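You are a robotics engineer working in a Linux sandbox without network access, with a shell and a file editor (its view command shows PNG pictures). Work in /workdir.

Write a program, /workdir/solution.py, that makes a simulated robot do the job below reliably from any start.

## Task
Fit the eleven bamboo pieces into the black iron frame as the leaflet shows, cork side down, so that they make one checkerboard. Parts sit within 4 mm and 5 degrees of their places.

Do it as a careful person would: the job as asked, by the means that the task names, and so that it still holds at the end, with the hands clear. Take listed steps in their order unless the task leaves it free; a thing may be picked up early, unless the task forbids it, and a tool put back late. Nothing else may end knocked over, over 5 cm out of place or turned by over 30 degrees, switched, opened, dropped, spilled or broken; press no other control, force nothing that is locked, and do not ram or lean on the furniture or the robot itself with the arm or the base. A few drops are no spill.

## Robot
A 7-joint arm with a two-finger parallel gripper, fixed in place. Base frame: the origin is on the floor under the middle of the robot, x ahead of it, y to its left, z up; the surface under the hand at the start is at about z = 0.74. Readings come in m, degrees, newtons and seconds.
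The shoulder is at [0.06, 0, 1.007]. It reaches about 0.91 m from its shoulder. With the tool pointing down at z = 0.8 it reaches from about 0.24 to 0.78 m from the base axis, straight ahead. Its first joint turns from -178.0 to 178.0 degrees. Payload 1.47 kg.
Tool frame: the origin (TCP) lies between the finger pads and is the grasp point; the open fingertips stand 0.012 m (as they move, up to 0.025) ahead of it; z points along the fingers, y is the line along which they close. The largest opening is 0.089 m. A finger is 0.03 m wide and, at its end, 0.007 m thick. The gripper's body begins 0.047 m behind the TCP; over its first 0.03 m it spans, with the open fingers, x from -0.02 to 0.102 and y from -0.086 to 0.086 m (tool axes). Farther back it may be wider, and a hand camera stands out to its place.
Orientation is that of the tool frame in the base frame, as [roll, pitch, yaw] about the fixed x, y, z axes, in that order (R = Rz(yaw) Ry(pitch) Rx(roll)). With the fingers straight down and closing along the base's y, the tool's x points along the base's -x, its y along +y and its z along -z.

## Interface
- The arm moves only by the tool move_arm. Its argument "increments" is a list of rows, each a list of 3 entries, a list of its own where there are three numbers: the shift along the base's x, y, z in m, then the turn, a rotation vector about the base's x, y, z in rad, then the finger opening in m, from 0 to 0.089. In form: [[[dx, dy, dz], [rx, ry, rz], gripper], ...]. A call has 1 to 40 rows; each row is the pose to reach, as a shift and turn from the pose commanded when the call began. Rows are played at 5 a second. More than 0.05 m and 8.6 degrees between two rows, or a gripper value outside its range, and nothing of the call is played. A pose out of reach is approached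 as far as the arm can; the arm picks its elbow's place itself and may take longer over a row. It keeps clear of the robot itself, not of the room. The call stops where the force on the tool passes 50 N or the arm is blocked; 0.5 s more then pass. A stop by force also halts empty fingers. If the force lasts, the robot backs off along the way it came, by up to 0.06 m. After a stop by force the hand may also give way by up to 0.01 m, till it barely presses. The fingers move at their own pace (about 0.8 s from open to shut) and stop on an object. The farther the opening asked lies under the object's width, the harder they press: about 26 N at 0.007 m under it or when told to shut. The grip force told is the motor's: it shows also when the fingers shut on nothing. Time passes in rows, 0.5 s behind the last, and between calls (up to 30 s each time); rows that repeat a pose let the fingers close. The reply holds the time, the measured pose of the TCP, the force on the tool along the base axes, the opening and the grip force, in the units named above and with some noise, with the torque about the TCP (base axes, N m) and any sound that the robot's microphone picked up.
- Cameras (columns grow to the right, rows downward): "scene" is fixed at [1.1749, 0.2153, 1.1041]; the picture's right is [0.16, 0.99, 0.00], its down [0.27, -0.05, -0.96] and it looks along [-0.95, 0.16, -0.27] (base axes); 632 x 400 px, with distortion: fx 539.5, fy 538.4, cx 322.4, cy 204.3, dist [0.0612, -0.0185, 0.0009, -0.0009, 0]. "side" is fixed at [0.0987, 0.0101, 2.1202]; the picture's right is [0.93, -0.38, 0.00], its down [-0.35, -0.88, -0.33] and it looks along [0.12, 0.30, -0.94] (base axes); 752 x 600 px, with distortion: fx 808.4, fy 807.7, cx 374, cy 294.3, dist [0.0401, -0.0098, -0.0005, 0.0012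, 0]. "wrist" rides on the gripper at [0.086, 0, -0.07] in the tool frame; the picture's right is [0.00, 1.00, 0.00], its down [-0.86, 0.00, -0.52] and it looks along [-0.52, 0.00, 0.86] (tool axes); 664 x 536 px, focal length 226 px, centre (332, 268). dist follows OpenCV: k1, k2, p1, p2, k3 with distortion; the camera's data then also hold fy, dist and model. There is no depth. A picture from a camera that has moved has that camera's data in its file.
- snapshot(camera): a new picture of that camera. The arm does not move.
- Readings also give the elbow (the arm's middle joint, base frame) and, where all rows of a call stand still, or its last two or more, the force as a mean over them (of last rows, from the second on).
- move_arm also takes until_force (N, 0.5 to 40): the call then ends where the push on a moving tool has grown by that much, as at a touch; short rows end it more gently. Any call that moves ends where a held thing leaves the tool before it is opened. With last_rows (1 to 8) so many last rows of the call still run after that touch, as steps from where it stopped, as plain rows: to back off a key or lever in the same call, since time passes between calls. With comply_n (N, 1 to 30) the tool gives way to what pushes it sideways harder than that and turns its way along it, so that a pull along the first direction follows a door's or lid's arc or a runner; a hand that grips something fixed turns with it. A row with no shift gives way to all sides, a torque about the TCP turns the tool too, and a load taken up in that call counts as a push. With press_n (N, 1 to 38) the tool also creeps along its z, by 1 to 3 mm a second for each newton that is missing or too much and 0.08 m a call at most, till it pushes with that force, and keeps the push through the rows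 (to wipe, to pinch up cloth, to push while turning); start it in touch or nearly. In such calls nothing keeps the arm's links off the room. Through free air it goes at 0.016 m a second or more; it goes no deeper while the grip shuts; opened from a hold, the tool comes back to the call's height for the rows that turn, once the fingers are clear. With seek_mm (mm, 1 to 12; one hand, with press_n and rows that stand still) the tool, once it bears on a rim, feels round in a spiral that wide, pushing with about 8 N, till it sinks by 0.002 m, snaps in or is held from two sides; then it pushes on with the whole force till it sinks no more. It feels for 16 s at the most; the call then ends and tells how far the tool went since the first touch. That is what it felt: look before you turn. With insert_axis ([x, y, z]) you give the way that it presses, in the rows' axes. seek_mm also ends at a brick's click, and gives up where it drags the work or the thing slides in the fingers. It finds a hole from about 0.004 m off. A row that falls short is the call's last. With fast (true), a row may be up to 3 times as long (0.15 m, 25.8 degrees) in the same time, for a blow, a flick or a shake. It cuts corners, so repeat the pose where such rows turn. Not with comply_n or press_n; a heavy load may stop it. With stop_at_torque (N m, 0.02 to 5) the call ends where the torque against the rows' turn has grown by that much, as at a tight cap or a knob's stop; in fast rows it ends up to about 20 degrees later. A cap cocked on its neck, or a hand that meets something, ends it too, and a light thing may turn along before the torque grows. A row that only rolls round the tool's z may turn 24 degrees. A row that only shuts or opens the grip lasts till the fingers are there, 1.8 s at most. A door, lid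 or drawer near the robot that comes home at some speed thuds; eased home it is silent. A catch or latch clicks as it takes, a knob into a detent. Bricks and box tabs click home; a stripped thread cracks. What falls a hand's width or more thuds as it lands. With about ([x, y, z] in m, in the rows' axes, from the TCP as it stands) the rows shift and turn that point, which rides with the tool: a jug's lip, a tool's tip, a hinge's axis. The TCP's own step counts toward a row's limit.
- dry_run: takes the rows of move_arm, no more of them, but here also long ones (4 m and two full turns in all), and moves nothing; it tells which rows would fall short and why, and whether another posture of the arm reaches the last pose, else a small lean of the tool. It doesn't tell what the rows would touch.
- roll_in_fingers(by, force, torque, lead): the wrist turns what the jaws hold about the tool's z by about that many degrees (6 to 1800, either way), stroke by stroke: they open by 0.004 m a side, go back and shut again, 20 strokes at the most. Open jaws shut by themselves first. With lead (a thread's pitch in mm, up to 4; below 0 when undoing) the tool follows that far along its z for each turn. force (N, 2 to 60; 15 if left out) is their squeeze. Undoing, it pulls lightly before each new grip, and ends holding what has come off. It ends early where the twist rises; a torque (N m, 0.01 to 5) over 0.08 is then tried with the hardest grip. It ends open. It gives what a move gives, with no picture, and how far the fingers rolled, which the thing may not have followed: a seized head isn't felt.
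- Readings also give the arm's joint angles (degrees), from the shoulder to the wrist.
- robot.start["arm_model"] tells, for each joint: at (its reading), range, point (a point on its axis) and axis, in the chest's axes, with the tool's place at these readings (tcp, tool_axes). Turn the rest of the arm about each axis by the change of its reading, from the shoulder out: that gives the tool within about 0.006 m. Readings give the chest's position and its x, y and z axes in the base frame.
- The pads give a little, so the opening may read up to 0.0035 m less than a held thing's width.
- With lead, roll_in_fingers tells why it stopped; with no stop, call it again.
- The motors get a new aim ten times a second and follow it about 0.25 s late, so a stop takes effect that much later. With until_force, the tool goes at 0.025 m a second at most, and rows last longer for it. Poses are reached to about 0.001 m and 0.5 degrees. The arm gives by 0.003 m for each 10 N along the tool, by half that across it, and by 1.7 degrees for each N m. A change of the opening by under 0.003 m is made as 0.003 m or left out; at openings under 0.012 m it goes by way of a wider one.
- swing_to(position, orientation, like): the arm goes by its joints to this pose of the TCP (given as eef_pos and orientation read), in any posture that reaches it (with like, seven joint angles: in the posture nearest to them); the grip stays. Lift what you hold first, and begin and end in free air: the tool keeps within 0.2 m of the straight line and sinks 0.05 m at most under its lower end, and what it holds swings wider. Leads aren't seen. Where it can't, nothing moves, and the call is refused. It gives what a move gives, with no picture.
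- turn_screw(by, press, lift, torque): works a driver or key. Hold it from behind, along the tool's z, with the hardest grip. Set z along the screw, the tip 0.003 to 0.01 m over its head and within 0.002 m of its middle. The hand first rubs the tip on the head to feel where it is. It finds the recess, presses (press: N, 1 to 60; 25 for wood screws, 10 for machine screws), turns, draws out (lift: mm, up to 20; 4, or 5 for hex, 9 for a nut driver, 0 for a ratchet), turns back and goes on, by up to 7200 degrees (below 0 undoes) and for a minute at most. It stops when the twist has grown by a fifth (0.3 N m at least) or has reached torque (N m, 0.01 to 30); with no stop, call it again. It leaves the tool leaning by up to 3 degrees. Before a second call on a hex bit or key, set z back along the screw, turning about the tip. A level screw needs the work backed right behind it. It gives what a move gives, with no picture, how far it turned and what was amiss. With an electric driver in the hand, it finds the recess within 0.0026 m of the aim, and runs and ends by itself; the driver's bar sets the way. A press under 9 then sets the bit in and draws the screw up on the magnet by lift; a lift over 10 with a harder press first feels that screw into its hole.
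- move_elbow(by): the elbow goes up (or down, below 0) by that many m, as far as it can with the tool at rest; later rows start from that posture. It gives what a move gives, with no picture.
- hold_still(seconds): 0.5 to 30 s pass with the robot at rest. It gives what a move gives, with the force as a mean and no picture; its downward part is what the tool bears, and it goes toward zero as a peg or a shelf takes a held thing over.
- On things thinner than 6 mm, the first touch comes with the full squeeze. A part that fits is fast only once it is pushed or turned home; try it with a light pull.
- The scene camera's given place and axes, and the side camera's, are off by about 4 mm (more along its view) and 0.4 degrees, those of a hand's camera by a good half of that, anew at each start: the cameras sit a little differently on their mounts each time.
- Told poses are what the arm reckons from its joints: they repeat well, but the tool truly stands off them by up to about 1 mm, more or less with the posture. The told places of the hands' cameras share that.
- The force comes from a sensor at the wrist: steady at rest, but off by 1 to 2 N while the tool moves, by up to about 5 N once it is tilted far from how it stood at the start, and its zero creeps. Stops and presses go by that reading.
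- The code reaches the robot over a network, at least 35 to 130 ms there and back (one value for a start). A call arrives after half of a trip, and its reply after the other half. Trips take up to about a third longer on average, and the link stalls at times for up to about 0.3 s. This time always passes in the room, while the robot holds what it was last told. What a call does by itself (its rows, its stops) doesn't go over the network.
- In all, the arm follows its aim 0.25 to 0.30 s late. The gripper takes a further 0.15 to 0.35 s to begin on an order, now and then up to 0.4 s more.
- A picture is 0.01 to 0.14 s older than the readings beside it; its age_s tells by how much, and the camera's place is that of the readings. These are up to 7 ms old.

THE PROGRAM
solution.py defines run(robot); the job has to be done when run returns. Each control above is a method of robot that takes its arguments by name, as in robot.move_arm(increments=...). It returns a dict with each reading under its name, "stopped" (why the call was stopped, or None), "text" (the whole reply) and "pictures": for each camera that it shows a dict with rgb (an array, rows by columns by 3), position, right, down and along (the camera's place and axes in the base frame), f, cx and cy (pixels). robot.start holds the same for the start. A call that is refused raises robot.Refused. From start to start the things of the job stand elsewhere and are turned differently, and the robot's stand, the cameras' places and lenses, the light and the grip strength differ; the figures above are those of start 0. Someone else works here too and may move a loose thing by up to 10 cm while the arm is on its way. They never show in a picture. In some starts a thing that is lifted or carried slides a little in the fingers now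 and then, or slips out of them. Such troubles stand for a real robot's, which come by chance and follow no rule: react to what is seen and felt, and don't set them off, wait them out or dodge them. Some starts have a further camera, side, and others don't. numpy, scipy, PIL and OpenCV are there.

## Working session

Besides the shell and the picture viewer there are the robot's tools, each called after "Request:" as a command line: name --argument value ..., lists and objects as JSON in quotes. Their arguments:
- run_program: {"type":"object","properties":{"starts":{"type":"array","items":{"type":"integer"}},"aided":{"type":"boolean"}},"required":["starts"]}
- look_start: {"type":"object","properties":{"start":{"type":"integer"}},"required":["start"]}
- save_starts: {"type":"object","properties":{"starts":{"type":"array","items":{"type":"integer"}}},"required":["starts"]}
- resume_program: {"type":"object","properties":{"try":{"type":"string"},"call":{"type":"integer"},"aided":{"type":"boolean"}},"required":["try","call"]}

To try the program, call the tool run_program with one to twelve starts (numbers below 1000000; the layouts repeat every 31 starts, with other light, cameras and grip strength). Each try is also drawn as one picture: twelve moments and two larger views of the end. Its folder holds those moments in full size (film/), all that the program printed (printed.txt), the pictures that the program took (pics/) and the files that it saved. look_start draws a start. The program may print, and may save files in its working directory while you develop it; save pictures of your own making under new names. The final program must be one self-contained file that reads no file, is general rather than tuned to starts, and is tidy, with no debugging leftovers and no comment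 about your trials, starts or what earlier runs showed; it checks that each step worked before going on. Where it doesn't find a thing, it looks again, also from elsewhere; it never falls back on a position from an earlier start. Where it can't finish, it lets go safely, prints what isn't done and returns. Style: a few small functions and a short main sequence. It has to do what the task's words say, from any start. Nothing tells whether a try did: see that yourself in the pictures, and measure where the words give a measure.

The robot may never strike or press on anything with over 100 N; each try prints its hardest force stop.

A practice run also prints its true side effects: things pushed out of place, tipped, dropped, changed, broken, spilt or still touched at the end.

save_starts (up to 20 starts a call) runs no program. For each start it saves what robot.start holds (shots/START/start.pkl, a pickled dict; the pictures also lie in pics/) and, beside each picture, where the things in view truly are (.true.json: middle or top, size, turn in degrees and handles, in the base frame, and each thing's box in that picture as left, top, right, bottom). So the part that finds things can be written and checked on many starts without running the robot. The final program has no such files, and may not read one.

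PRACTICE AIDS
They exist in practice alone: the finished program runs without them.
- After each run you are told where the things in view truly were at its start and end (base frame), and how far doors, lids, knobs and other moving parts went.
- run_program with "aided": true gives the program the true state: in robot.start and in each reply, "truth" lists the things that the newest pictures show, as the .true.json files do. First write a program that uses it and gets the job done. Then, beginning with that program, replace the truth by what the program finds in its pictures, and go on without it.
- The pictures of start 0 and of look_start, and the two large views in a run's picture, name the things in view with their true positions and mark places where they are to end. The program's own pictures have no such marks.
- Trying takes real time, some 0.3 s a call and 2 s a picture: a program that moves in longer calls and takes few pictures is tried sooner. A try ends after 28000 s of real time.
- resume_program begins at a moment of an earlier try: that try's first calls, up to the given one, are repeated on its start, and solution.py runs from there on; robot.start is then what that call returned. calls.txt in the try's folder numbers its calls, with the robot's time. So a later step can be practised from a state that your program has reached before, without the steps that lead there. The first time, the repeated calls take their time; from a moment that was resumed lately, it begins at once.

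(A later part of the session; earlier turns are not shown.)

```bash
cd /workdir/dev; sed -n 451,900p core.py
```

```text
    """Radius, bearing, height, turn, lean and roll of the hand, about the arm's first axis."""
    yaw, roll, lean = Rotation.from_matrix(pose[:3, :3] * (1, -1, -1)).as_euler("ZXY")
    x, y = pose[:2, 3] - SHOULDER[:2]
    bearing, twist = np.arctan2(y, x), posture(pose)[2]
    return np.array([np.hypot(x, y), bearing, pose[2, 3], wrap(yaw - bearing + twist) - twist, -lean, roll])


def from_polar(radius, bearing, height, turn=0.0, lean=0.0, roll=0.0):
    x, y = SHOULDER[:2] + radius * np.array([np.cos(bearing), np.sin(bearing)])
    return hand_pose((x, y, height), bearing + turn, lean, roll)


def strain(pose, leaflet, slack=0.0):
    """What a pose of the hand costs: infinite out of reach, at a joint's end or too near the leaflet."""
    stretch, bend, twist = posture(pose)
    corners = apply(pose, HAND_CORNERS)
    room = row_room = 1.0
    if leaflet is not None:
        room = leaflet_distance(leaflet, corners).min()
        row_room = leaflet_distance(leaflet, corners, half_width=1.0).min()
    margins = np.array([(UPPER_ARM + FOREARM - 0.01 - stretch) / 0.02, (bend - 15 * DEG) / (15 * DEG),
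                        (164 * DEG - abs(twist)) / (15 * DEG), (room - 0.014) / 0.02,
                        (corners[:, 2].min() - TABLE - 0.025) / 0.01])
    if margins.min() < -slack:
        return np.inf
    return np.maximum(1 - margins, 0).sum() + np.clip(1 - row_room / 0.03, 0, 3)


def route(start, end, leaflet):
    """Poses from start to end, round the arm's first axis, drawn back as far as the way needs it."""
    first, last = to_polar(start), to_polar(end)
    for limit in (1.0, 0.7, 0.65, 0.6, 0.55, 0.5, 0.45, 0.4):
        corners = [first, np.r_[min(first[0], limit), first[1:]], np.r_[min(last[0], limit), last[1:]], last]
        poses = []
        for a, b in zip(corners, corners[1:]):
            radius, bearing, height, turn, lean, roll = b - a
            count = max(norm((radius, bearing * max(a[0], b[0]), height)) / 0.035,
                        norm((bearing + turn, lean, roll)) / (7.5 * DEG))
            poses += [from_polar(*polar) for polar in np.linspace(a, b, int(np.ceil(count)) + 1)[1:]]
        if all(strain(pose, leaflet, slack=0.3) < np.inf for pose in poses[1:-1]):
            break
    return poses + [end]


class Arm:
    """The robot, with its last readings and the error of its hand camera's told place."""

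    def __init__(self, robot):
        self.robot, self.state = robot, robot.start
        self.opening, self.mount_error = WIDEST, np.eye(4)

    @property
    def pose(self):
        turn = Rotation.from_euler("xyz", self.state["orientation"], degrees=True)
        return rigid(self.state["eef_pos"], turn.as_rotvec())

    def look(self):
        return View(self.robot.snapshot(camera="wrist")["pictures"]["wrist"], self)

    def play(self, changes, **options):
        """Plays rows of shift and turn, and tells whether they ran to their end."""
        rows = [[*np.round(change, 4).reshape(2, 3).tolist(), float(self.opening)] for change in changes]
        self.state = self.robot.move_arm(increments=rows, **options)
        return not self.state["stopped"]

    def follow(self, poses):
        for first in range(0, len(poses), 22):
            start = self.pose
            if not self.play([difference(start, pose) for pose in poses[first:first + 22]]):
                raise Setback(self.state["stopped"])

    def rise(self, by):
        if not self.play(np.linspace(0, (0, 0, by, 0, 0, 0), int(by / 0.02) + 2)[1:]):
            raise Setback(self.state["stopped"])

    def lower(self, by, force, step=2 * MM):
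        """Goes straight down until a touch, and tells how much of the way was left."""
        goal = self.pose[2, 3] - by
        self.play(np.linspace(0, (0, 0, -by, 0, 0, 0), min(int(by / step), 38) + 2)[1:], until_force=force)
        return self.pose[2, 3] - goal

    def set_fingers(self, opening):
        self.opening = np.clip(opening, 0, WIDEST)
        self.play(np.zeros((3, 6)))
        return self.state["grip_width"]

    def settle(self, goal):
        """Homes in on a pose more finely than the arm's smallest step, by coming at it anew."""
        tolerance = np.array([0.22 * MM, 0.22 * MM, 1.5 * MM, 0.35 * DEG, 0.35 * DEG, 0.18 * DEG])
        jog = np.array([3 * MM, 3 * MM, 3 * MM, 1.5 * DEG, 1.5 * DEG, 1.5 * DEG])
        for attempt in range(10):
            error = difference(self.pose, goal)
            off = abs(error) > tolerance * (1 + attempt / 15)
            if not off.any():
                return
            error = off * np.where(abs(error) > 4 * tolerance, error, error / 2)
            if not self.play([error + off * jog, error, error]):
                raise Setback(self.state["stopped"])

    def raise_elbow(self):
        """Swings the arm into its upright posture, with the camera on the outer side."""
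        radius, bearing, height = to_polar(self.pose)[:3]
        pose = from_polar(np.clip(radius, 0.4, 0.5), bearing, max(height, 1.0))
        angles = Rotation.from_matrix(pose[:3, :3]).as_euler("xyz", degrees=True)
        self.state = self.robot.swing_to(position=pose[:3, 3].tolist(), orientation=angles.tolist(),
                                         like=[bearing / DEG, -5, 0, 120, 0, 70, 0])


# ---------------------------------------------------------------- choosing grips

Grip = namedtuple("Grip", "pose width cost")
Plan = namedtuple("Plan", "cost grip opening goal")


def pad_spans(lean, depth):
    """Along a leaning pad: where it comes near the piece's top, where it bears, and its lowest height."""
    x, z = np.meshgrid(np.linspace(-PAD / 2, PAD / 2, 31), np.linspace(-0.03, 0, 31))
    along, _, up = apply(hand_pose((0, 0, 0), 0, lean), np.c_[x.ravel(), 0 * x.ravel(), z.ravel()]).T
    spans = [along[up < up.min() + depth - below] for below in (-MM, 2.5 * MM)]
    near, bearing = (np.array([span.min(), span.max()]) for span in spans)
    return near + (-2.5 * MM, 2.5 * MM), bearing + (MM, -MM), up.min()


def walls(cells, near, bearing):
    """The outermost walls between the pads, and the stretch over which the pads face each other on them."""
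    between = cells[(cells[:, 1, 0] > near[0]) & (cells[:, 0, 0] < near[1])]
    if not len(between):
        return None
    sides = between[:, 0, 1].min(), between[:, 1, 1].max()
    start, end = bearing
    for n, side in enumerate(sides):
        wall = between[abs(between[:, n, 1] - side) < MM][:, :, 0].clip(*bearing)
        wall = wall[wall[:, 1] > wall[:, 0] + MM]
        start, end = max(start, wall.min(initial=1)), min(end, wall.max(initial=-1))
    return (*sides, start, end) if end - start > 6 * MM and sides[1] - sides[0] < 0.07 else None


def grips(piece, lean, depth):
    """The best grips from above on each side of the piece, as poses of the hand in the piece's axes."""
    near, bearing, lowest = pad_spans(lean, depth)
    for quarter in range(4):
        basis = rigid(turn=(0, 0, quarter * np.pi / 2))
        cells = np.sort(piece.boxes @ basis[:3, :3], axis=1)
        middle, options = cells.mean((0, 1)), []
        for x in np.arange(-0.06, 0.06, 1.5 * MM):
            if found := walls(cells, near + x, bearing + x):
                left, right, start, end = found
                cost = (3 * max(1 - (end - start) / 0.018, 0) + abs((start + end) / 2 - middle[0]) / 0.02
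                        + (right - left) / 0.06 + abs(lean) / (15 * DEG))
                tip = hand_pose((x, (left + right) / 2, HEIGHT - depth - lowest), 0, lean)
                options.append((x, Grip(basis @ tip @ rigid((0, 0, -fingertip(right - left))), right - left, cost)))
        while options:
            best_x, best = min(options, key=lambda option: option[1].cost)
            options = [option for option in options if abs(option[0] - best_x) > 0.012]
            yield best


def finger_points(pose, width, opening):
    """Points of the space that the fingers' ends sweep between a grip and an opening."""
    tip = fingertip(width)
    sideways = np.linspace(width / 2 + MM, opening / 2 + 0.009, 3)
    points = product(np.linspace(-0.017, 0.017, 4), np.r_[-sideways, sideways], (tip, tip - 0.01, tip - 0.02))
    return apply(pose, np.array(list(points)))


def room(things, points):
    return min([thing.distance(points).min() for thing in things], default=1.0)


class Work:
    """The arm and all that is known about the things."""

    def __init__(self, robot):
        self.arm, self.frame, self.leaflet = Arm(robot), make_frame(), None
        self.pieces = [make_piece(mark) for mark in "123456789AB"]
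        self.table_points = []

    @property
    def seated(self):
        return [piece for piece in self.pieces if piece.base is self.frame]

    def things(self, but=None):
        return [thing for thing in [self.frame] + self.pieces if thing.place is not None and thing is not but]

    def slot(self, piece):
        return self.frame.pose @ piece.slot

    def travel(self, pose):
        self.arm.follow(route(self.arm.pose, pose, self.leaflet))


def taking(work, piece, pose, grip):
    """Cost and finger opening for taking the piece, lying at a pose, with a grip."""
    hand = pose @ grip.pose
    cost = strain(hand, work.leaflet) + strain(raised(hand, HOVER), work.leaflet)
    if cost < np.inf:
        for extra, spare in enumerate((0.016, 0.008)):
            if room(work.things(but=piece), finger_points(hand, grip.width, grip.width + spare)) > MM:
                return cost / 2 + 2 * extra, grip.width + spare
    return np.inf, None


def release_height(work, piece, hand, width):
    """How far above its place the hand has to let go, for the fingers to stay clear of all else."""
    points = finger_points(hand, width, width + RELEASE)
    heights = np.arange(0.5 * MM, 0.016, 0.5 * MM)
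    return next((up for up in heights if room(work.things(but=piece), points + (0, 0, up)) > 0.7 * MM), np.inf)


def slot_grips(work, piece):
    """Grips with which the piece can be set into its slot, with the cost of that added."""
    usable = []
    for lean, depth in product(np.array([0, 8, 16, 24, -8, -16]) * DEG, (7 * MM, 10 * MM)):
        for grip in grips(piece, lean, depth):
            hand = work.slot(piece) @ grip.pose
            cost = (strain(hand, work.leaflet) + strain(raised(hand, CARRY), work.leaflet)) / 2
            if cost < np.inf and (drop := release_height(work, piece, hand, grip.width)) < 9 * MM:
                usable.append(grip._replace(cost=grip.cost + cost + (drop - depth) / 0.008))
    return sorted(usable, key=lambda grip: grip.cost)


def best_plan(work, piece, pose, options):
    plans = [Plan(np.inf, None, None, None)]
    for grip in options:
        cost, opening = taking(work, piece, pose, grip)
        plans.append(Plan(cost + grip.cost, grip, opening, None))
    return min(plans, key=lambda plan: plan.cost)


def free_places(work, piece):
    """Level poses on bare table within easy reach, in groups of one spot each, the nearest first."""
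    known = np.float32(work.table_points)
    hull, others = cv2.convexHull(known), work.things(but=piece)
    spots = []
    for spot in product(*(np.arange(low, high, 0.02) for low, high in zip(known.min(0), known.max(0)))):
        space = room(others, np.array([(*spot, TABLE)]))
        if cv2.pointPolygonTest(hull, spot, True) > 0.02 and space > 0.04 and 0.42 < norm(spot - SHOULDER[:2]) < 0.67:
            spots.append((norm(spot - piece.pose[:2, 3]) - 5 * min(space, 0.075), spot))
    for _, spot in sorted(spots)[:40]:
        poses = spun(rigid((*spot, TABLE), (0, 0, heading(piece.pose))), step=20 * DEG)[1:]
        yield [pose for pose in poses if room(others, apply(pose, np.vstack(piece.blocks))) > 0.012]


def plan_move(work, piece):
    """A grip that takes the piece to its slot or, failing that, to a place from where one does."""
    final = slot_grips(work, piece)
    plan = best_plan(work, piece, piece.pose, final)
    if plan.cost < 6:
        return plan
    first = [best_plan(work, piece, piece.pose, [grip]) for lean in np.array([0, 15, 25, 35, 45, 55, 62]) * DEG
             for grip in grips(piece, lean, 0.014)]
    first = sorted(first, key=lambda option: option.cost)[:6]
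    for poses in free_places(work, piece):
        detours = [Plan(option.cost + taking(work, piece, pose, option.grip)[0] + then, option.grip, option.opening, pose)
                   for pose in poses if (then := best_plan(work, piece, pose, final[:12]).cost) < plan.cost - 2
                   for option in first if option.cost < np.inf]
        detour = min(detours, key=lambda option: option.cost, default=plan)
        if detour.cost < np.inf and detour is not plan:
            return detour
        if plan.cost < np.inf:
            return plan
    if plan.cost == np.inf:
        raise Setback(f"no grip reaches {piece.name} and its slot")
    return plan


# ---------------------------------------------------------------- the job

def look_from(work, radius, bearing, height, turn=0, lean=0):
    work.travel(from_polar(radius, bearing, height, turn * DEG, lean * DEG))
    return work.arm.look()


def spot_frame(work):
    """Brings the hand camera over the frame, from where the first pictures show it, and finds it."""
    arm, frame = work.arm, work.frame
    views = [View(picture, arm if name == "wrist" else None) for name, picture in arm.robot.start["pictures"].items()]
    pose, share = match(views, frame, spun(rigid((*arm.pose[:2, 3], TABLE)), np.pi / 2), 0.65, 8 * MM)
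    arm.raise_elbow()
    own = to_polar(arm.pose)[1]
    guess = np.arctan2(*(pose[:2, 3] - SHOULDER[:2])[::-1]) if share > 0.45 else own
    for bearing in (guess, own, own - 35 * DEG, own + 35 * DEG, own - 70 * DEG):
        view = look_from(work, 0.5, bearing, 1.02, lean=25)
        pose, share = find_frame([view], frame, view.pose[:2, 3], 0.35)
        frame.put(pose)
        if share > 0.6 and refine([view], {frame: LYING}, MOUNT)[frame] > 0.6:
            return view
    raise Setback("the frame is not to be seen")


def survey(work):
    """Finds frame, leaflet and pieces, and with them the true place of the hand's camera."""
    arm, frame = work.arm, work.frame
    views = [spot_frame(work)]
    views[0].pose = views[0].told
    middle = frame.pose[:2, 3]
    bearing = np.arctan2(*(middle - SHOULDER[:2])[::-1])
    for radius, aside, turn, lean in ((0.56, -28, 0, 25), (0.5, -17, 90, 0), (0.5, 17, -90, 0), (0.56, 28, 0, 25)):
        views.append(look_from(work, radius, bearing + aside * DEG, 1.02, turn, lean))
    work.leaflet = find_leaflet(views, middle)
    find_pieces(views, work.pieces, wood_spots(views, middle, 0.55))
    refine(views, dict.fromkeys(work.things(), LYING), MOUNT, (6, 5, 4, 3, 2, 1.5))
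    arm.mount_error = inv(views[0].told) @ views[0].pose
    work.table_points = [thing.pose[:2, 3] for thing in work.things()]


def backdrop(work):
    return dict.fromkeys(work.things(), FIXED)


def measure_piece(work, piece):
    """Measures a lying piece from close by, and tells whether it is still about where it was."""
    view, before = work.arm.look(), piece.pose
    level = rigid((*before[:2, 3], TABLE), (0, 0, heading(before)))
    pose, share = match([view], piece, spun(level, 16 * DEG, 4 * DEG), 0.02, 1.5 * MM)
    piece.put(pose)
    if share < 0.6 or refine([view], backdrop(work) | {piece: NEARBY})[piece] < 0.5:
        piece.place = None
        raise Setback(f"{piece.name} is not where it was")
    change = difference(before, piece.pose)
    return norm(change[:3]) < 6 * MM and norm(change[3:]) < 5 * DEG


def take(work, piece, plan):
    arm, grip = work.arm, plan.grip
    hand = piece.pose @ grip.pose
    arm.follow([raised(hand, 0.025), raised(hand, 0.018)])
    if arm.lower(arm.pose[2, 3] - hand[2, 3], force=5) > 1.5 * MM:
        raise Setback(f"the fingers met something at {piece.name}")
    if abs(arm.set_fingers(grip.width - 0.009) - grip.width + MM) > 3 * MM:
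        raise Setback(f"the fingers did not close on {piece.name}")
    aside = apply(inv(arm.pose), hand[:3, 3])[1]
    piece.put(rigid(-aside * arm.pose[:3, 1]) @ piece.pose, arm)
    arm.rise(TABLE + FLOOR + CARRY - piece.pose[2, 3])


def let_go(work, piece, width):
    arm = work.arm
    arm.set_fingers(width + RELEASE)
    piece.put(piece.pose)
    arm.rise(0.035)


def set_down(work, piece, goal, width):
    arm = work.arm
    work.travel(raised(goal, FLOOR + CARRY) @ inv(piece.place))
    arm.lower(piece.pose[2, 3] - TABLE + MM, force=3)
    let_go(work, piece, width)


def measure_frame(work, piece, play):
    """Measures the frame, the pieces in it and one more piece, all in the same picture."""
    frame, view = work.frame, work.arm.look()
    frame.put(rigid((*frame.pose[:2, 3], TABLE), (0, 0, heading(frame.pose))))
    plays = backdrop(work) | dict.fromkeys(work.seated, SEATED) | {frame: NEARBY, piece: play}
    shares = refine([view], plays)
    if shares[frame] < 0.5:
        raise Setback("the frame is not where it was")
    if shares[piece] < 0.5:
        raise Setback(f"{piece.name} is not as expected")


def insert(work, piece, width):
    arm = work.arm
    for _ in range(4):
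        work.travel(raised(work.slot(piece), CARRY) @ inv(piece.place))
        measure_frame(work, piece, HELD)
        hand = work.slot(piece) @ inv(piece.place)
        if norm(difference(arm.pose, raised(hand, CARRY))[:3]) < 4 * MM:
            break
    arm.settle(raised(hand, HEIGHT + 4 * MM))
    height = release_height(work, piece, hand, width)
    left = arm.lower(arm.pose[2, 3] - hand[2, 3] - height, force=6, step=MM)
    if left > 1.5 * MM:
        arm.rise(left + 0.02)
        raise Setback(f"{piece.name} did not go in")
    let_go(work, piece, width)
    piece.put(work.slot(piece), work.frame)
    measure_frame(work, piece, HELD)


def move_piece(work, piece):
    plan = plan_move(work, piece)
    work.arm.opening = plan.opening
    work.travel(raised(piece.pose @ plan.grip.pose, HOVER))
    if not measure_piece(work, piece):
        return
    take(work, piece, plan)
    if plan.goal is None:
        insert(work, piece, plan.grip.width)
    else:
        set_down(work, piece, plan.goal, plan.grip.width)


def run(robot):
    work = Work(robot)
    try:
        survey(work)
        for piece in work.pieces:
            while piece not in work.seated:
                move_piece(work, piece)
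    except Setback as setback:
        print("Not done:", setback)
    work.arm.rise(0.1)
```

```bash
cd /workdir/dev; cat trailer.py; cat mk.sh; cat off.py; cat t11.py; cat truth.py
```

```text
# ======== practice diagnostics ========
import pickle as _pickle, time as _time, traceback as _tb, copy as _copy
_NAMES = "stepped zigzag crooked notched tee corner angle square long hooked thick".split()
_log = open("log.txt", "w")
_S = dict(n=0, work=None, truth={}, pic=0)
def L(*a):
    print(*a, file=_log); _log.flush()
def _mm(d): return "[%s | %s]" % (" ".join("%.2f" % v for v in np.array(d[:3]) / MM), " ".join("%.2f" % v for v in np.array(d[3:]) / DEG))
def _tname(t): return "iron frame" if t.name == "frame" else _NAMES[int(t.name.split()[1]) - 1] + " bamboo piece"
def _terr(t):
    tr = _S["truth"].get(_tname(t))
    if tr is None or t.place is None: return ""
    c = apply(t.pose, np.array([0, .022, .009]) if t.name == "frame" else np.array([0, 0, .01]))
    return "vs truth %s yaw %.1f tilt %s" % (np.round((c - tr["centre"]) / MM, 1), wrap(2 * (heading(t.pose) - tr["yaw"] * DEG)) / 2 / DEG, tr.get("tilt"))
class _Robot:
    def __init__(s, r): s._r = r; s.start = r.start; s.Refused = r.Refused; s._take(r.start)
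    def _take(s, o):
        for t in o.get("truth") or []: _S["truth"][t["name"]] = t
    def __getattr__(s, name):
        f = getattr(s._r, name)
        def call(**k):
            _S["n"] += 1
            try: o = f(**k)
            except Exception as e:
                L("  #%d %s REFUSED %s" % (_S["n"], name, e)); raise
            s._take(o)
            if name == "snapshot": _S["pic"] = _S["n"]; L("  #%d snapshot" % _S["n"])
            elif "eef_pos" in o:
                L("  #%d %s n%d %s t%.0f pos %s ori %s g%.1f/%.0f F%s J%s %s" % (_S["n"], name[:4], len(k.get("increments", [])), {a: b for a, b in k.items() if a in ("until_force", "press_n", "seek_mm", "comply_n")} or "", o["t"], o["eef_pos"], o["orientation"], o["grip_width"] / MM, o["grip_force"], o["wrist_force"], np.round(o["joint angles"]).astype(int).tolist(), o["stopped"] or ""))
            return o
        return call
def _wrap(name, before=None, after=None):
    f = globals()[name]
    def g(*a, **k):
        c = before(*a, **k) if before else None
        try: r = f(*a, **k)
        except Setback as e:
            L("!", name, "setback:", e); raise
        if after: after(r, c, *a, **k)
        return r
    globals()[name] = g
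def _state():
    w = _S["work"]
    return dict(arm=w.arm.pose, width=w.arm.state["grip_width"], mount=w.arm.mount_error, leaflet=w.leaflet, truth=dict(_S["truth"]),
                things={t.name: (None if t.place is None else t.pose, "arm" if t.base is w.arm else "frame" if t.base is w.frame else None) for t in [w.frame] + w.pieces})
_look = Arm.look
def _look2(self):
    v = _look(self); _S.setdefault("looks", {})[_S["pic"]] = _state(); _pickle.dump(_S["looks"], open("looks.pkl", "wb")); return v
Arm.look = _look2
_winit = Work.__init__
def _winit2(self, robot): _winit(self, robot); _S["work"] = self
Work.__init__ = _winit2
def _ref_after(r, c, views, play, *a, **k):
    for t, p in play.items():
        if p is not FIXED and t.place is not None:
            w = _S["work"]; rel = ""
            if t.base is w.frame: rel = "slot " + _mm(difference(t.slot, t.place))
            L("    refine %s %.2f moved %s %s %s" % (t.name, r[t], _mm(difference(c[t], t.pose)), rel, _terr(t)))
_wrap("refine", lambda views, play, *a, **k: {t: t.pose for t in play}, _ref_after)
_wrap("match", None, lambda r, c, views, thing, poses, span, grain: (thing.name == "frame" or _S.get("surveyed")) and r[1] > .5 and L("    match %s %.2f %s" % (thing.name, r[1], np.round(r[0][:3, 3], 3))))
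def _sv(r, c, work):
    _S["surveyed"] = True
    L("survey mount", _mm(difference(np.eye(4), work.arm.mount_error)), "leaflet", None if work.leaflet is None else np.round([*work.leaflet[:2, 3], heading(work.leaflet) / DEG], 3), "missing", [p.name for p in work.pieces if p.place is None])
_wrap("survey", None, _sv)
def _pl(r, c, work, piece):
    q = to_polar(piece.pose @ r.grip.pose); q2 = to_polar((work.slot(piece) if r.goal is None else r.goal) @ r.grip.pose)
    f = lambda q: "r%.2f az%.0f turn%.0f lean%.0f" % (q[0], *(q[[1, 3, 4]] / DEG))
    L("== plan %s cost %.1f width %.0f grip %s: %s -> %s %s (%.1fs)" % (piece.name, r.cost, r.grip.width / MM, np.round(r.grip.pose[:3, 3] / MM), f(q), f(q2), "SLOT" if r.goal is None else "STAGE", _time.process_time() - c))
_wrap("plan_move", lambda *a: _time.process_time(), _pl)
for _n in ("take", "insert", "set_down", "measure_piece", "measure_frame"):
    if _n in globals(): _wrap(_n, lambda *a, _n=_n, **k: L(" >", _n))
_run = run
def run(robot):
    try: _run(_Robot(robot))
    except Exception:
        L(_tb.format_exc()); print("CRASH", _tb.format_exc()[-300:])
    w = _S["work"]
    print("calls", _S["n"], "seated", len(w.seated), "cpu %.0f" % _time.process_time())
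#!/bin/sh
cd /workdir/dev; cat core.py "$@" > ../solution.py; python -m py_compile ../solution.py && echo built
"""offline helpers"""
import pickle,sys,time,types
import core
from core import *
NAMES=dict(zip("123456789AB","stepped zigzag crooked notched tee corner angle square long hooked thick".split()))
def fake(T,w,err=np.eye(4)): return types.SimpleNamespace(pose=T,state={'grip_width':w},mount_error=err)
def true_pose(t):
    T=rigid([*t['centre'][:2],TABLE],[0,0,t['yaw']*DEG])
    return T@rigid([0,-.022,0]) if t['name']=='iron frame' else T@rigid([0,-.099,0]) if t['name']=='leaflet' else T
def err(pose,t,sym=False):
    d=difference(true_pose(t),pose); a=d[5]
    if sym: a=wrap(2*a)/2
    return np.round([norm(d[:2])/MM,a/DEG],1)
def draw(view,things,sc=2):
    im=cv2.resize((255*(view.rgb[:,:,::-1]/255)**.7).astype('u1'),None,fx=sc,fy=sc,interpolation=cv2.INTER_CUBIC)
    m=cv2.resize((view.layers[0]==0).astype('u1'),None,fx=sc,fy=sc,interpolation=0); cv2.drawContours(im,cv2.findContours(m,0,1)[0],-1,(255,0,255),1)
    P,n,o,t,w=outline(view,things)
    if len(P):
        uv=view.project(P); off,cl=edge_offsets(view,uv,n,2)
        for p,nn,d,c in zip(uv,n,off,cl):
            p=(p+.5)*sc-.5; col=(0,255,0) if abs(d)<.5 and c>.3 else (0,0,255)
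            cv2.circle(im,tuple(np.round(p*16).astype(int)),12,col,-1,cv2.LINE_AA,4)
            cv2.line(im,tuple(np.round(p*16).astype(int)),tuple(np.round((p+nn*d*sc*3)*16).astype(int)),col,1,cv2.LINE_AA,4)
    return im[:int(470*sc)]
def sheet(ims,nc=2,name='/workdir/dev/g.png'):
    ims=list(ims)
    while len(ims)%nc: ims.append(ims[0]*0)
    cv2.imwrite(name,np.vstack([np.hstack(ims[k:k+nc]) for k in range(0,len(ims),nc)]))
from off import *
import truth
for i in map(int,sys.argv[1:]):
    s=truth.start(i); th=truth.things(i); w=Work(types.SimpleNamespace(start=s))
    w.frame.put(true_pose(th['iron frame']))
    for p,k in zip(w.pieces,NAMES): p.put(true_pose(th[NAMES[k]+' bamboo piece']))
    w.leaflet=find_leaflet([View(p) for n,p in s['pictures'].items() if n!='wrist'],w.frame.pose[:2,3])
    w.table_points=[t.pose[:2,3] for t in w.things()]; out=[]; t0=time.time()
    for p in w.pieces:
        for k in range(3):
            try: pl=plan_move(w,p)
            except Setback as e: out.append('FAIL'); p.put(w.slot(p),w.frame); break
            q=to_polar(p.pose@pl.grip.pose); out.append('%s%.0f/%.0f/%.1f'%('' if pl.goal is None else 'S',pl.grip.width/MM,q[4]/DEG,pl.cost))
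            if pl.goal is None: p.put(w.slot(p),w.frame); break
            p.put(pl.goal)
    print(i,'L' if w.leaflet is not None else '-','%.0fs'%(time.time()-t0),' '.join(out))
import pickle,json,glob,os,numpy as np
def start(i): return pickle.load(open(f'/workdir/shots/{i}/start.pkl','rb'))
def things(i):
    th={}
    for f in glob.glob(f'/workdir/shots/{i}/pics/*.true.json'):
        for t in json.load(open(f))['things']: th[t['name']]=t
    return th
```

Request:
run_program --starts '[0,1]' --aided true

```text
start 0: the program ran to its end; ended at 177 s after 107 calls; force stops 0; side effects: none; picture: runs/009_start0/film.png
truly, at the start (base frame, m): iron frame middle [0.294, 0.52, 0.749], turned -1.0 degrees; long bamboo piece middle [0.137, 0.344, 0.75], turned -122.0 degrees; square bamboo piece middle [0.214, 0.284, 0.75], turned 126.0 degrees; corner bamboo piece middle [0.346, 0.301, 0.75], turned -33.0 degrees; hooked bamboo piece middle [0.481, 0.332, 0.75], turned -168.0 degrees; stepped bamboo piece middle [0.455, 0.547, 0.75], turned 9.0 degrees; tee bamboo piece middle [0.139, 0.512, 0.75], turned -83.0 degrees; notched bamboo piece middle [0.535, 0.466, 0.75], turned 12.0 degrees; thick bamboo piece middle [0.135, 0.591, 0.75], turned 173.0 degrees; zigzag bamboo piece middle [0.006, 0.577, 0.75], turned -66.0 degrees; angle bamboo piece middle [0.584, 0.377, 0.75], turned -162.0 degrees; crooked bamboo piece middle [0.047, 0.376, 0.75], turned 73.0 degrees
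truly, at the end (base frame, m): iron frame middle [0.294, 0.52, 0.749], turned -1.0 degrees; long bamboo piece middle [0.137, 0.344, 0.75], turned -122.0 degrees; square bamboo piece middle [0.214, 0.284, 0.75], turned 126.0 degrees; corner bamboo piece middle [0.232, 0.498, 0.758], turned 2.0 degrees; hooked bamboo piece middle [0.481, 0.332, 0.75], turned -168.0 degrees; stepped bamboo piece middle [0.231, 0.53, 0.758], turned 1.0 degrees; tee bamboo piece middle [0.357, 0.505, 0.758], turned 1.0 degrees; notched bamboo piece middle [0.346, 0.539, 0.758], turned 0.0 degrees; thick bamboo piece middle [0.135, 0.591, 0.75], turned 173.0 degrees; zigzag bamboo piece middle [0.262, 0.53, 0.758], turned -1.0 degrees; angle bamboo piece middle [0.584, 0.377, 0.75], turned -162.0 degrees; crooked bamboo piece middle [0.304, 0.529, 0.758], turned 179.0 degrees; leaflet middle [0.31, 0.737, 0.873], turned 0.0 degrees; corn holder middle [-0.066, 0.47, 0.749], turned 160.0 degrees; corn holder middle [-0.107, 0.566, 0.749], turned -165.0 degrees; half corn cob middle [-0.11, 0.328, 0.762], turned -10.0 degrees
CRASH pose, grip)
                    ~~~~~~^^^^^^^^^^^^^^^^^^^^^^^^^
  File "solution.py", line 644, in taking
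    hand = pose @ grip.pose
           ~~~~~^~~~~~~~~~~
ValueError: matmul: Input operand 0 does not have enough dimensions (has 0, gufunc core with signature (n?,k),(k,m?)->(n?,m?) requires 1)

calls 107 seated 6 cpu 12

start 1: the program ran to its end; ended at 58 s after 29 calls; force stops 0; side effects: none; picture: runs/009_start1/film.png
truly, at the start (base frame, m): iron frame middle [0.562, -0.005, 0.749], turned -94.0 degrees; long bamboo piece middle [0.362, -0.038, 0.75], turned -101.0 degrees; square bamboo piece middle [0.37, -0.217, 0.75], turned -164.0 degrees; corner bamboo piece middle [0.638, -0.235, 0.75], turned 153.0 degrees; hooked bamboo piece middle [0.434, 0.144, 0.75], turned -97.0 degrees; stepped bamboo piece middle [0.342, 0.059, 0.75], turned -171.0 degrees; tee bamboo piece middle [0.41, 0.289, 0.75], turned -37.0 degrees; notched bamboo piece middle [0.593, -0.153, 0.75], turned 18.0 degrees; thick bamboo piece middle [0.54, 0.159, 0.75], turned 89.0 degrees; zigzag bamboo piece middle [0.648, 0.264, 0.75], turned -170.0 degrees; angle bamboo piece middle [0.459, -0.176, 0.75], turned -112.0 degrees; crooked bamboo piece middle [0.532, 0.268, 0.75], turned -28.0 degrees; half corn cob middle [0.378, 0.41, 0.762], turned -100.0 degrees; corn holder middle [0.521, 0.366, 0.749], turned 70.0 degrees; half corn cob middle [0.378, 0.59, 0.762], turned -94.0 degrees; corn holder middle [0.504, 0.453, 0.749], turned 30.0 degrees
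truly, at the end (base frame, m): iron frame middle [0.562, -0.005, 0.749], turned -94.0 degrees; long bamboo piece middle [0.362, -0.038, 0.75], turned -101.0 degrees; square bamboo piece middle [0.37, -0.217, 0.75], turned -164.0 degrees; corner bamboo piece middle [0.638, -0.235, 0.75], turned 153.0 degrees; hooked bamboo piece middle [0.434, 0.144, 0.75], turned -97.0 degrees; stepped bamboo piece middle [0.575, 0.057, 0.758], turned -94.0 degrees; tee bamboo piece middle [0.41, 0.289, 0.75], turned -37.0 degrees; notched bamboo piece middle [0.593, -0.153, 0.75], turned 18.0 degrees; thick bamboo piece middle [0.54, 0.159, 0.75], turned 89.0 degrees; zigzag bamboo piece middle [0.613, 0.188, 0.75], turned -173.0 degrees; angle bamboo piece middle [0.459, -0.176, 0.75], turned -112.0 degrees; crooked bamboo piece middle [0.532, 0.268, 0.75], turned -28.0 degrees; corn holder middle [0.616, 0.407, 0.749], turned 105.0 degrees; corn holder middle [0.521, 0.366, 0.749], turned 70.0 degrees; corn holder middle [0.504, 0.453, 0.749], turned 30.0 degrees; half corn cob middle [0.378, 0.41, 0.762], turned -100.0 degrees
Not done: piece 2 is not where it was
calls 29 seated 1 cpu 4
```

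```bash
cd /workdir/runs; cut -c1-210 009_start0/log.txt | sed -n 1,110p
```

```text
    match frame 0.85 [0.295 0.493 0.74 ]
  #1 swin n0  t4 pos [0.3508, 0.3165, 1.0082] ori [-179.9, 0.1, 47.6] g88.8/0 F[0.2, 0.2, 0.0] J[42, -9, 5, 120, 1, 69, -1] 
  #2 move n6  t5 pos [0.2747, 0.4513, 1.0206] ori [179.9, -25.1, 64.4] g88.8/0 F[0.3, 0.0, 0.2] J[54, -13, 10, 131, 4, 37, -2] 
  #3 snapshot
    match frame 0.89 [0.29  0.499 0.74 ]
    match frame 0.93 [0.292 0.497 0.74 ]
    refine frame 0.96 moved [-0.77 0.91 -0.00 | -0.00 0.00 -0.75]  vs truth [-2.4  0.1 -0. ] yaw 0.2 tilt 0
  #4 move n9  t8 pos [0.5066, 0.3377, 1.0194] ori [-179.9, -24.9, 37.1] g88.8/0 F[0.2, 0.3, 0.1] J[38, -1, -1, 118, 0, 38, 0] 
  #5 snapshot
  #6 move n15  t12 pos [0.3939, 0.3722, 1.0208] ori [179.9, 0.1, 138.1] g88.8/0 F[0.2, 0.1, 0.1] J[41, 4, 7, 103, -1, 73, -90] 
  #7 snapshot
  #8 move n21  t17 pos [0.1286, 0.4959, 1.0196] ori [180.0, -0.3, -7.7] g88.8/0 F[0.1, -0.2, 0.3] J[63, 5, 20, 103, -2, 73, 91] 
  #9 snapshot
  #10 move n15  t20 pos [0.03, 0.5586, 1.0204] ori [-179.7, -24.8, 92.6] g88.8/0 F[0.1, 0.2, 0.2] J[65, -1, 28, 118, 1, 38, 0] 
  #11 snapshot
    refine frame 0.88 moved [2.84 -0.85 -0.00 | -0.00 -0.00 0.14]  vs truth [ 0.4 -0.7 -0. ] yaw 0.4 tilt 0
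    refine piece 1 0.96 moved [2.63 0.84 0.00 | 0.00 0.00 -0.44]  vs truth [ 0.5 -0.6  0. ] yaw 0.6 tilt 0
    refine piece 2 0.92 moved [1.73 -0.90 -0.00 | 0.00 0.00 0.46]  vs truth [ 1.1  0.2 -0. ] yaw -0.5 tilt 0
    refine piece 3 0.90 moved [2.12 -1.44 -0.00 | 0.00 0.00 -0.24]  vs truth [ 0.9  0.2 -0. ] yaw -0.2 tilt 0
    refine piece 4 0.91 moved [1.85 -0.38 -0.00 | 0.00 0.00 -1.06]  vs truth [ 0.7 -0.3 -0. ] yaw -0.1 tilt 0
    refine piece 5 0.91 moved [2.80 -2.16 -0.00 | 0.00 -0.00 -0.12]  vs truth [ 1.1 -0.1 -0. ] yaw -0.1 tilt 0
    refine piece 6 0.86 moved [1.22 -0.41 0.00 | 0.00 0.00 1.87]  vs truth [ 1.  -0.3  0. ] yaw -1.1 tilt 0
    refine piece 8 0.96 moved [0.98 -0.33 0.00 | 0.00 0.00 -0.99]  vs truth [ 0.8 -0.2  0. ] yaw 0.0 tilt 0
    refine piece 9 0.93 moved [1.92 -2.65 0.00 | 0.00 0.00 0.48]  vs truth [0.2 0.5 0. ] yaw -0.5 tilt 0
    refine piece 10 0.92 moved [2.81 -0.09 0.00 | -0.00 0.00 1.32]  vs truth [ 0.6 -1.   0. ] yaw -0.7 tilt 0
    refine piece 11 0.94 moved [1.73 -1.36 -0.00 | 0.00 -0.00 -1.01]  vs truth [ 1.1 -0.3 -0. ] yaw -0.0 tilt 0
survey mount [2.79 0.03 -2.23 | -0.01 0.16 -0.25] leaflet [0.309 0.636 0.   ] missing ['piece 7']
== plan piece 1 cost -0.2 width 42 grip [-0. -3. 34.]: r0.67 az54 turn46 lean0 -> r0.55 az72 turn17 lean-0 SLOT (0.2s)
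  #12 move n16  t26 pos [0.4567, 0.5431, 0.8181] ori [179.9, 0.0, 99.7] g56.8/0 F[0.3, 0.3, -0.3] J[46, 50, 13, 68, -11, 63, -40] 
 > measure_piece
  #13 snapshot
    match piece 1 0.74 [0.455 0.546 0.74 ]
    refine piece 1 0.94 moved [-0.20 0.27 0.16 | -0.00 -0.00 -0.46]  vs truth [ 0.3 -0.3  0.2] yaw 0.1 tilt 0
 > take
  #14 move n2  t28 pos [0.4551, 0.5443, 0.7927] ori [179.9, 0.0, 99.2] g56.8/0 F[-0.1, 0.2, 0.3] J[46, 52, 13, 69, -12, 60, -40] 
  #15 move n10 {'until_force': 5} t30 pos [0.4552, 0.5445, 0.7738] ori [179.9, 0.0, 99.2] g56.8/0 F[0.0, 0.1, 0.3] J[46, 54, 12, 69, -12, 58, -39] 
  #16 move n3  t32 pos [0.4551, 0.5444, 0.7736] ori [179.9, 0.0, 99.2] g41.2/22 F[0.2, 0.0, 0.5] J[46, 54, 12, 69, -12, 58, -39] 
  #17 move n3  t33 pos [0.4555, 0.5446, 0.8164] ori [179.9, 0.0, 99.2] g41.2/23 F[0.1, 0.0, 0.1] J[46, 51, 13, 68, -11, 63, -40] 
 > insert
  #18 move n8  t35 pos [0.2311, 0.5265, 0.8167] ori [-179.9, 0.0, 89.4] g41.2/23 F[0.2, -0.2, -0.3] J[59, 27, 15, 108, -9, 46, -11] 
 > measure_frame
  #19 snapshot
    refine frame 0.79 moved [-0.13 -0.47 -0.11 | -0.00 -0.01 -0.00]  vs truth [ 0.3 -1.2 -0.1] yaw 0.4 tilt 0
    refine piece 1 0.93 moved [0.64 -0.11 -0.11 | 0.14 0.14 -0.02]  vs truth [ 0.7 -0.4  0.2] yaw 0.3 tilt 0
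  #20 move n3  t37 pos [0.231, 0.5271, 0.8049] ori [-180.0, 0.1, 89.3] g41.2/22 F[-0.1, -0.3, -0.1] J[59, 29, 14, 108, -10, 45, -11] 
  #21 move n3  t38 pos [0.2309, 0.5273, 0.8056] ori [-180.0, 0.1, 89.6] g41.2/23 F[0.1, -0.1, 0.1] J[59, 29, 14, 108, -10, 45, -11] 
  #22 move n3  t39 pos [0.2306, 0.5273, 0.8054] ori [-180.0, 0.0, 89.6] g41.2/23 F[0.5, -0.2, 0.4] J[59, 29, 14, 108, -10, 45, -11] 
  #23 move n3  t40 pos [0.2307, 0.527, 0.8052] ori [-180.0, 0.1, 89.6] g41.2/22 F[0.0, 0.2, -0.2] J[59, 28, 14, 108, -10, 45, -11] 
  #24 move n24 {'until_force': 6} t46 pos [0.2307, 0.5269, 0.7817] ori [-180.0, 0.1, 89.6] g41.2/23 F[0.4, -0.2, 0.2] J[59, 31, 14, 108, -11, 42, -10] 
  #25 move n3  t47 pos [0.2307, 0.5269, 0.7817] ori [-180.0, 0.1, 89.6] g49.6/0 F[0.4, 0.0, 0.6] J[59, 31, 14, 108, -11, 42, -10] 
  #26 move n2  t48 pos [0.2306, 0.5267, 0.8165] ori [-180.0, 0.1, 89.6] g49.6/0 F[0.0, -0.1, 0.3] J[58, 27, 15, 107, -10, 46, -11] 
 > measure_frame
  #27 snapshot
    refine frame 0.73 moved [0.21 0.36 0.21 | 0.00 -0.01 0.02]  vs truth [ 0.5 -0.9  0.2] yaw 0.4 tilt 0
    refine piece 1 0.87 moved [-0.02 0.32 0.23 | -0.05 -0.05 0.20] slot [-0.22 -0.01 0.03 | -0.05 -0.04 0.18] vs truth [0.4 0.3 0.2] yaw -0.4 tilt 0
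== plan piece 2 cost 0.7 width 20 grip [ 21. -28.  35.]: r0.55 az97 turn-74 lean-0 -> r0.55 az66 turn24 lean0 SLOT (0.7s)
  #28 move n10  t52 pos [-0.0112, 0.5465, 0.82] ori [179.9, -0.1, 23.4] g36.8/0 F[0.3, 0.2, 0.5] J[91, 26, 8, 108, -5, 46, 77] 
 > measure_piece
  #29 snapshot
    match piece 2 0.74 [0.007 0.577 0.74 ]
    refine piece 2 0.86 moved [-0.52 -0.46 0.06 | -0.00 0.00 0.04]  vs truth [ 0.5 -0.2  0.1] yaw -0.5 tilt 0
 > take
  #30 move n2  t53 pos [-0.0103, 0.546, 0.7927] ori [179.9, -0.1, 23.5] g36.8/0 F[0.4, -0.1, 0.4] J[91, 29, 7, 109, -5, 43, 78] 
  #31 move n9 {'until_force': 5} t55 pos [-0.0103, 0.5462, 0.7752] ori [179.9, -0.1, 23.5] g36.8/0 F[-0.1, 0.0, 0.1] J[91, 31, 7, 109, -6, 41, 78] 
  #32 move n3  t57 pos [-0.0103, 0.5463, 0.7756] ori [179.9, -0.1, 23.5] g20.4/21 F[0.2, 0.0, 0.3] J[91, 31, 7, 109, -6, 41, 78] 
  #33 move n3  t58 pos [-0.0104, 0.5464, 0.8191] ori [179.9, -0.1, 23.5] g20.4/20 F[0.2, -0.3, -0.7] J[90, 26, 8, 108, -5, 46, 77] 
 > insert
  #34 move n10  t61 pos [0.2838, 0.5003, 0.8186] ori [180.0, 0.0, 89.3] g20.4/20 F[0.2, 0.1, -0.4] J[53, 26, 14, 109, -9, 46, -18] 
 > measure_frame
  #35 snapshot
    refine frame 0.91 moved [-0.38 -0.14 0.11 | -0.01 0.00 0.01]  vs truth [ 0.1 -1.   0.1] yaw 0.4 tilt 0
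    refine piece 1 0.81 moved [-0.25 -0.10 0.11 | -0.01 0.00 -0.07] slot [-0.08 0.04 0.03 | -0.05 -0.04 0.10] vs truth [0.1 0.2 0.1] yaw -0.5 tilt 0
    refine piece 2 0.88 moved [0.15 -0.33 0.08 | -0.33 0.38 0.83]  vs truth [ 0.3 -0.2  0.1] yaw 0.1 tilt 0
  #36 move n3  t62 pos [0.283, 0.5015, 0.8079] ori [179.6, -0.5, 89.0] g20.4/20 F[0.2, -0.2, -0.1] J[55, 27, 12, 110, -8, 44, -18] 
  #37 move n3  t63 pos [0.2827, 0.5011, 0.8074] ori [179.6, -0.4, 88.8] g20.4/20 F[0.4, -0.3, -0.3] J[55, 27, 12, 110, -8, 44, -17] 
  #38 move n3  t65 pos [0.2824, 0.501, 0.807] ori [179.6, -0.4, 88.7] g20.4/20 F[0.4, 0.0, -0.4] J[55, 27, 12, 110, -8, 44, -17] 
  #39 move n23 {'until_force': 6} t70 pos [0.2823, 0.5015, 0.7842] ori [179.6, -0.4, 88.7] g20.4/20 F[0.2, 0.1, -0.2] J[56, 29, 11, 110, -9, 41, -17] 
  #40 move n3  t71 pos [0.2823, 0.5015, 0.7843] ori [179.6, -0.4, 88.7] g28.4/0 F[0.3, -0.3, 0.3] J[56, 29, 11, 110, -9, 41, -17] 
  #41 move n2  t72 pos [0.2818, 0.5002, 0.8187] ori [179.6, -0.4, 88.7] g28.4/0 F[0.3, -0.2, 0.7] J[55, 25, 12, 110, -8, 45, -17] 
 > measure_frame
  #42 snapshot
    refine frame 0.89 moved [0.20 0.01 -0.11 | 0.01 -0.01 -0.00]  vs truth [ 0.3 -1.  -0.1] yaw 0.4 tilt 0
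    refine piece 1 0.93 moved [0.26 0.02 -0.11 | 0.01 -0.01 -0.15] slot [-0.01 0.05 0.03 | -0.05 -0.04 -0.05] vs truth [ 0.4  0.2 -0.1] yaw -0.6 tilt 0
    refine piece 2 0.85 moved [0.25 0.46 -0.42 | -0.02 -0.58 -0.64] slot [0.05 0.45 -0.31 | -0.02 -0.57 -0.64] vs truth [ 0.8 -0.7 -0.4] yaw -0.2 tilt 0
== plan piece 3 cost 0.0 width 62 grip [ 3. -0. 30.]: r0.37 az92 turn-19 lean0 -> r0.58 az65 turn115 lean-0 SLOT (1.1s)
  #43 move n10  t76 pos [0.0479, 0.3738, 0.8159] ori [-179.8, 0.0, 72.9] g78.0/0 F[0.5, -0.1, 0.3] J[69, -2, 23, 148, 2, 34, 17] 
 > measure_piece
  #44 snapshot
    match piece 3 0.62 [0.048 0.376 0.74 ]
    refine piece 3 0.92 moved [0.17 -0.41 0.01 | -0.00 -0.00 0.43]  vs truth [ 1.1 -0.2  0. ] yaw 0.2 tilt 0
 > take
  #45 move n2  t77 pos [0.047, 0.373, 0.7889] ori [-179.8, 0.1, 72.9] g78.0/0 F[0.1, -0.3, -0.1] J[68, 2, 24, 149, -2, 29, 20] 
  #46 move n10 {'until_force': 5} t80 pos [0.0468, 0.373, 0.7696] ori [-179.8, 0.1, 72.9] g78.0/0 F[0.2, 0.1, 0.3] J[68, 6, 23, 149, -5, 25, 23] 
  #47 move n3  t82 pos [0.0467, 0.3729, 0.7696] ori [179.7, 0.0, 72.9] g62.4/23 F[0.5, 0.0, 0.5] J[69, 6, 23, 149, -6, 26, 24] 
  #48 move n3  t83 pos [0.0469, 0.3731, 0.813] ori [179.7, 0.0, 72.9] g62.4/23 F[-0.1, -0.4, -0.2] J[68, -2, 24, 148, 1, 34, 18] 
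 > insert
  #49 move n16  t87 pos [0.308, 0.5282, 0.8122] ori [179.9, -0.1, 179.3] g62.4/23 F[0.0, -0.3, -0.2] J[45, 34, 23, 99, -17, 50, -104] 
 > measure_frame
  #50 snapshot
    refine frame 0.97 moved [-0.21 0.71 0.15 | -0.01 -0.04 0.01]  vs truth [ 0.1 -0.3  0.1] yaw 0.4 tilt 0
    refine piece 1 0.71 moved [-0.25 0.64 0.10 | -0.01 -0.04 0.12] slot [-0.04 -0.01 0.03 | -0.05 -0.04 0.06] vs truth [0.1 0.9 0.1] yaw -0.5 tilt 0
    refine piece 2 0.90 moved [-0.38 0.67 0.12 | -0.01 -0.04 -0.04] slot [-0.11 0.41 -0.31 | -0.02 -0.57 -0.68] vs truth [ 0.4 -0.  -0.2] yaw -0.3 tilt 0
    refine piece 3 0.93 moved [0.33 0.46 0.09 | -0.25 0.00 -0.26]  vs truth [ 0.2  0.7 -0.3] yaw 0.3 tilt 0
  #51 move n3  t88 pos [0.3079, 0.529, 0.8014] ori [179.6, -0.1, 179.2] g62.4/22 F[0.0, 0.0, 0.1] J[45, 35, 23, 100, -17, 48, -103] 
  #52 move n3  t89 pos [0.3074, 0.5277, 0.8021] ori [179.6, 0.0, 179.3] g62.4/23 F[0.3, 0.0, -0.3] J[45, 35, 23, 100, -17, 48, -104] 
  #53 move n3  t90 pos [0.3076, 0.5288, 0.802] ori [179.6, 0.0, 179.3] g62.4/22 F[0.4, -0.4, -0.2] J[45, 35, 23, 100, -17, 48, -104] 
  #54 move n3  t92 pos [0.3074, 0.5288, 0.8019] ori [179.6, 0.0, 179.3] g62.4/23 F[0.2, -0.2, -0.1] J[45, 35, 23, 100, -17, 48, -103] 
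  #55 move n24 {'until_force': 6} t97 pos [0.3077, 0.5287, 0.7781] ori [179.6, 0.0, 179.3] g62.4/22 F[0.2, -0.3, 0.0] J[46, 38, 22, 100, -19, 46, -103] 
  #56 move n3  t99 pos [0.3077, 0.5287, 0.7781] ori [179.6, 0.0, 179.3] g70.8/0 F[0.2, -0.4, 0.2] J[46, 38, 22, 100, -19, 46, -103] 
  #57 move n2  t100 pos [0.307, 0.5282, 0.8134] ori [179.6, 0.0, 179.3] g70.8/0 F[0.1, -0.4, -0.1] J[44, 34, 24, 100, -17, 50, -104] 
```

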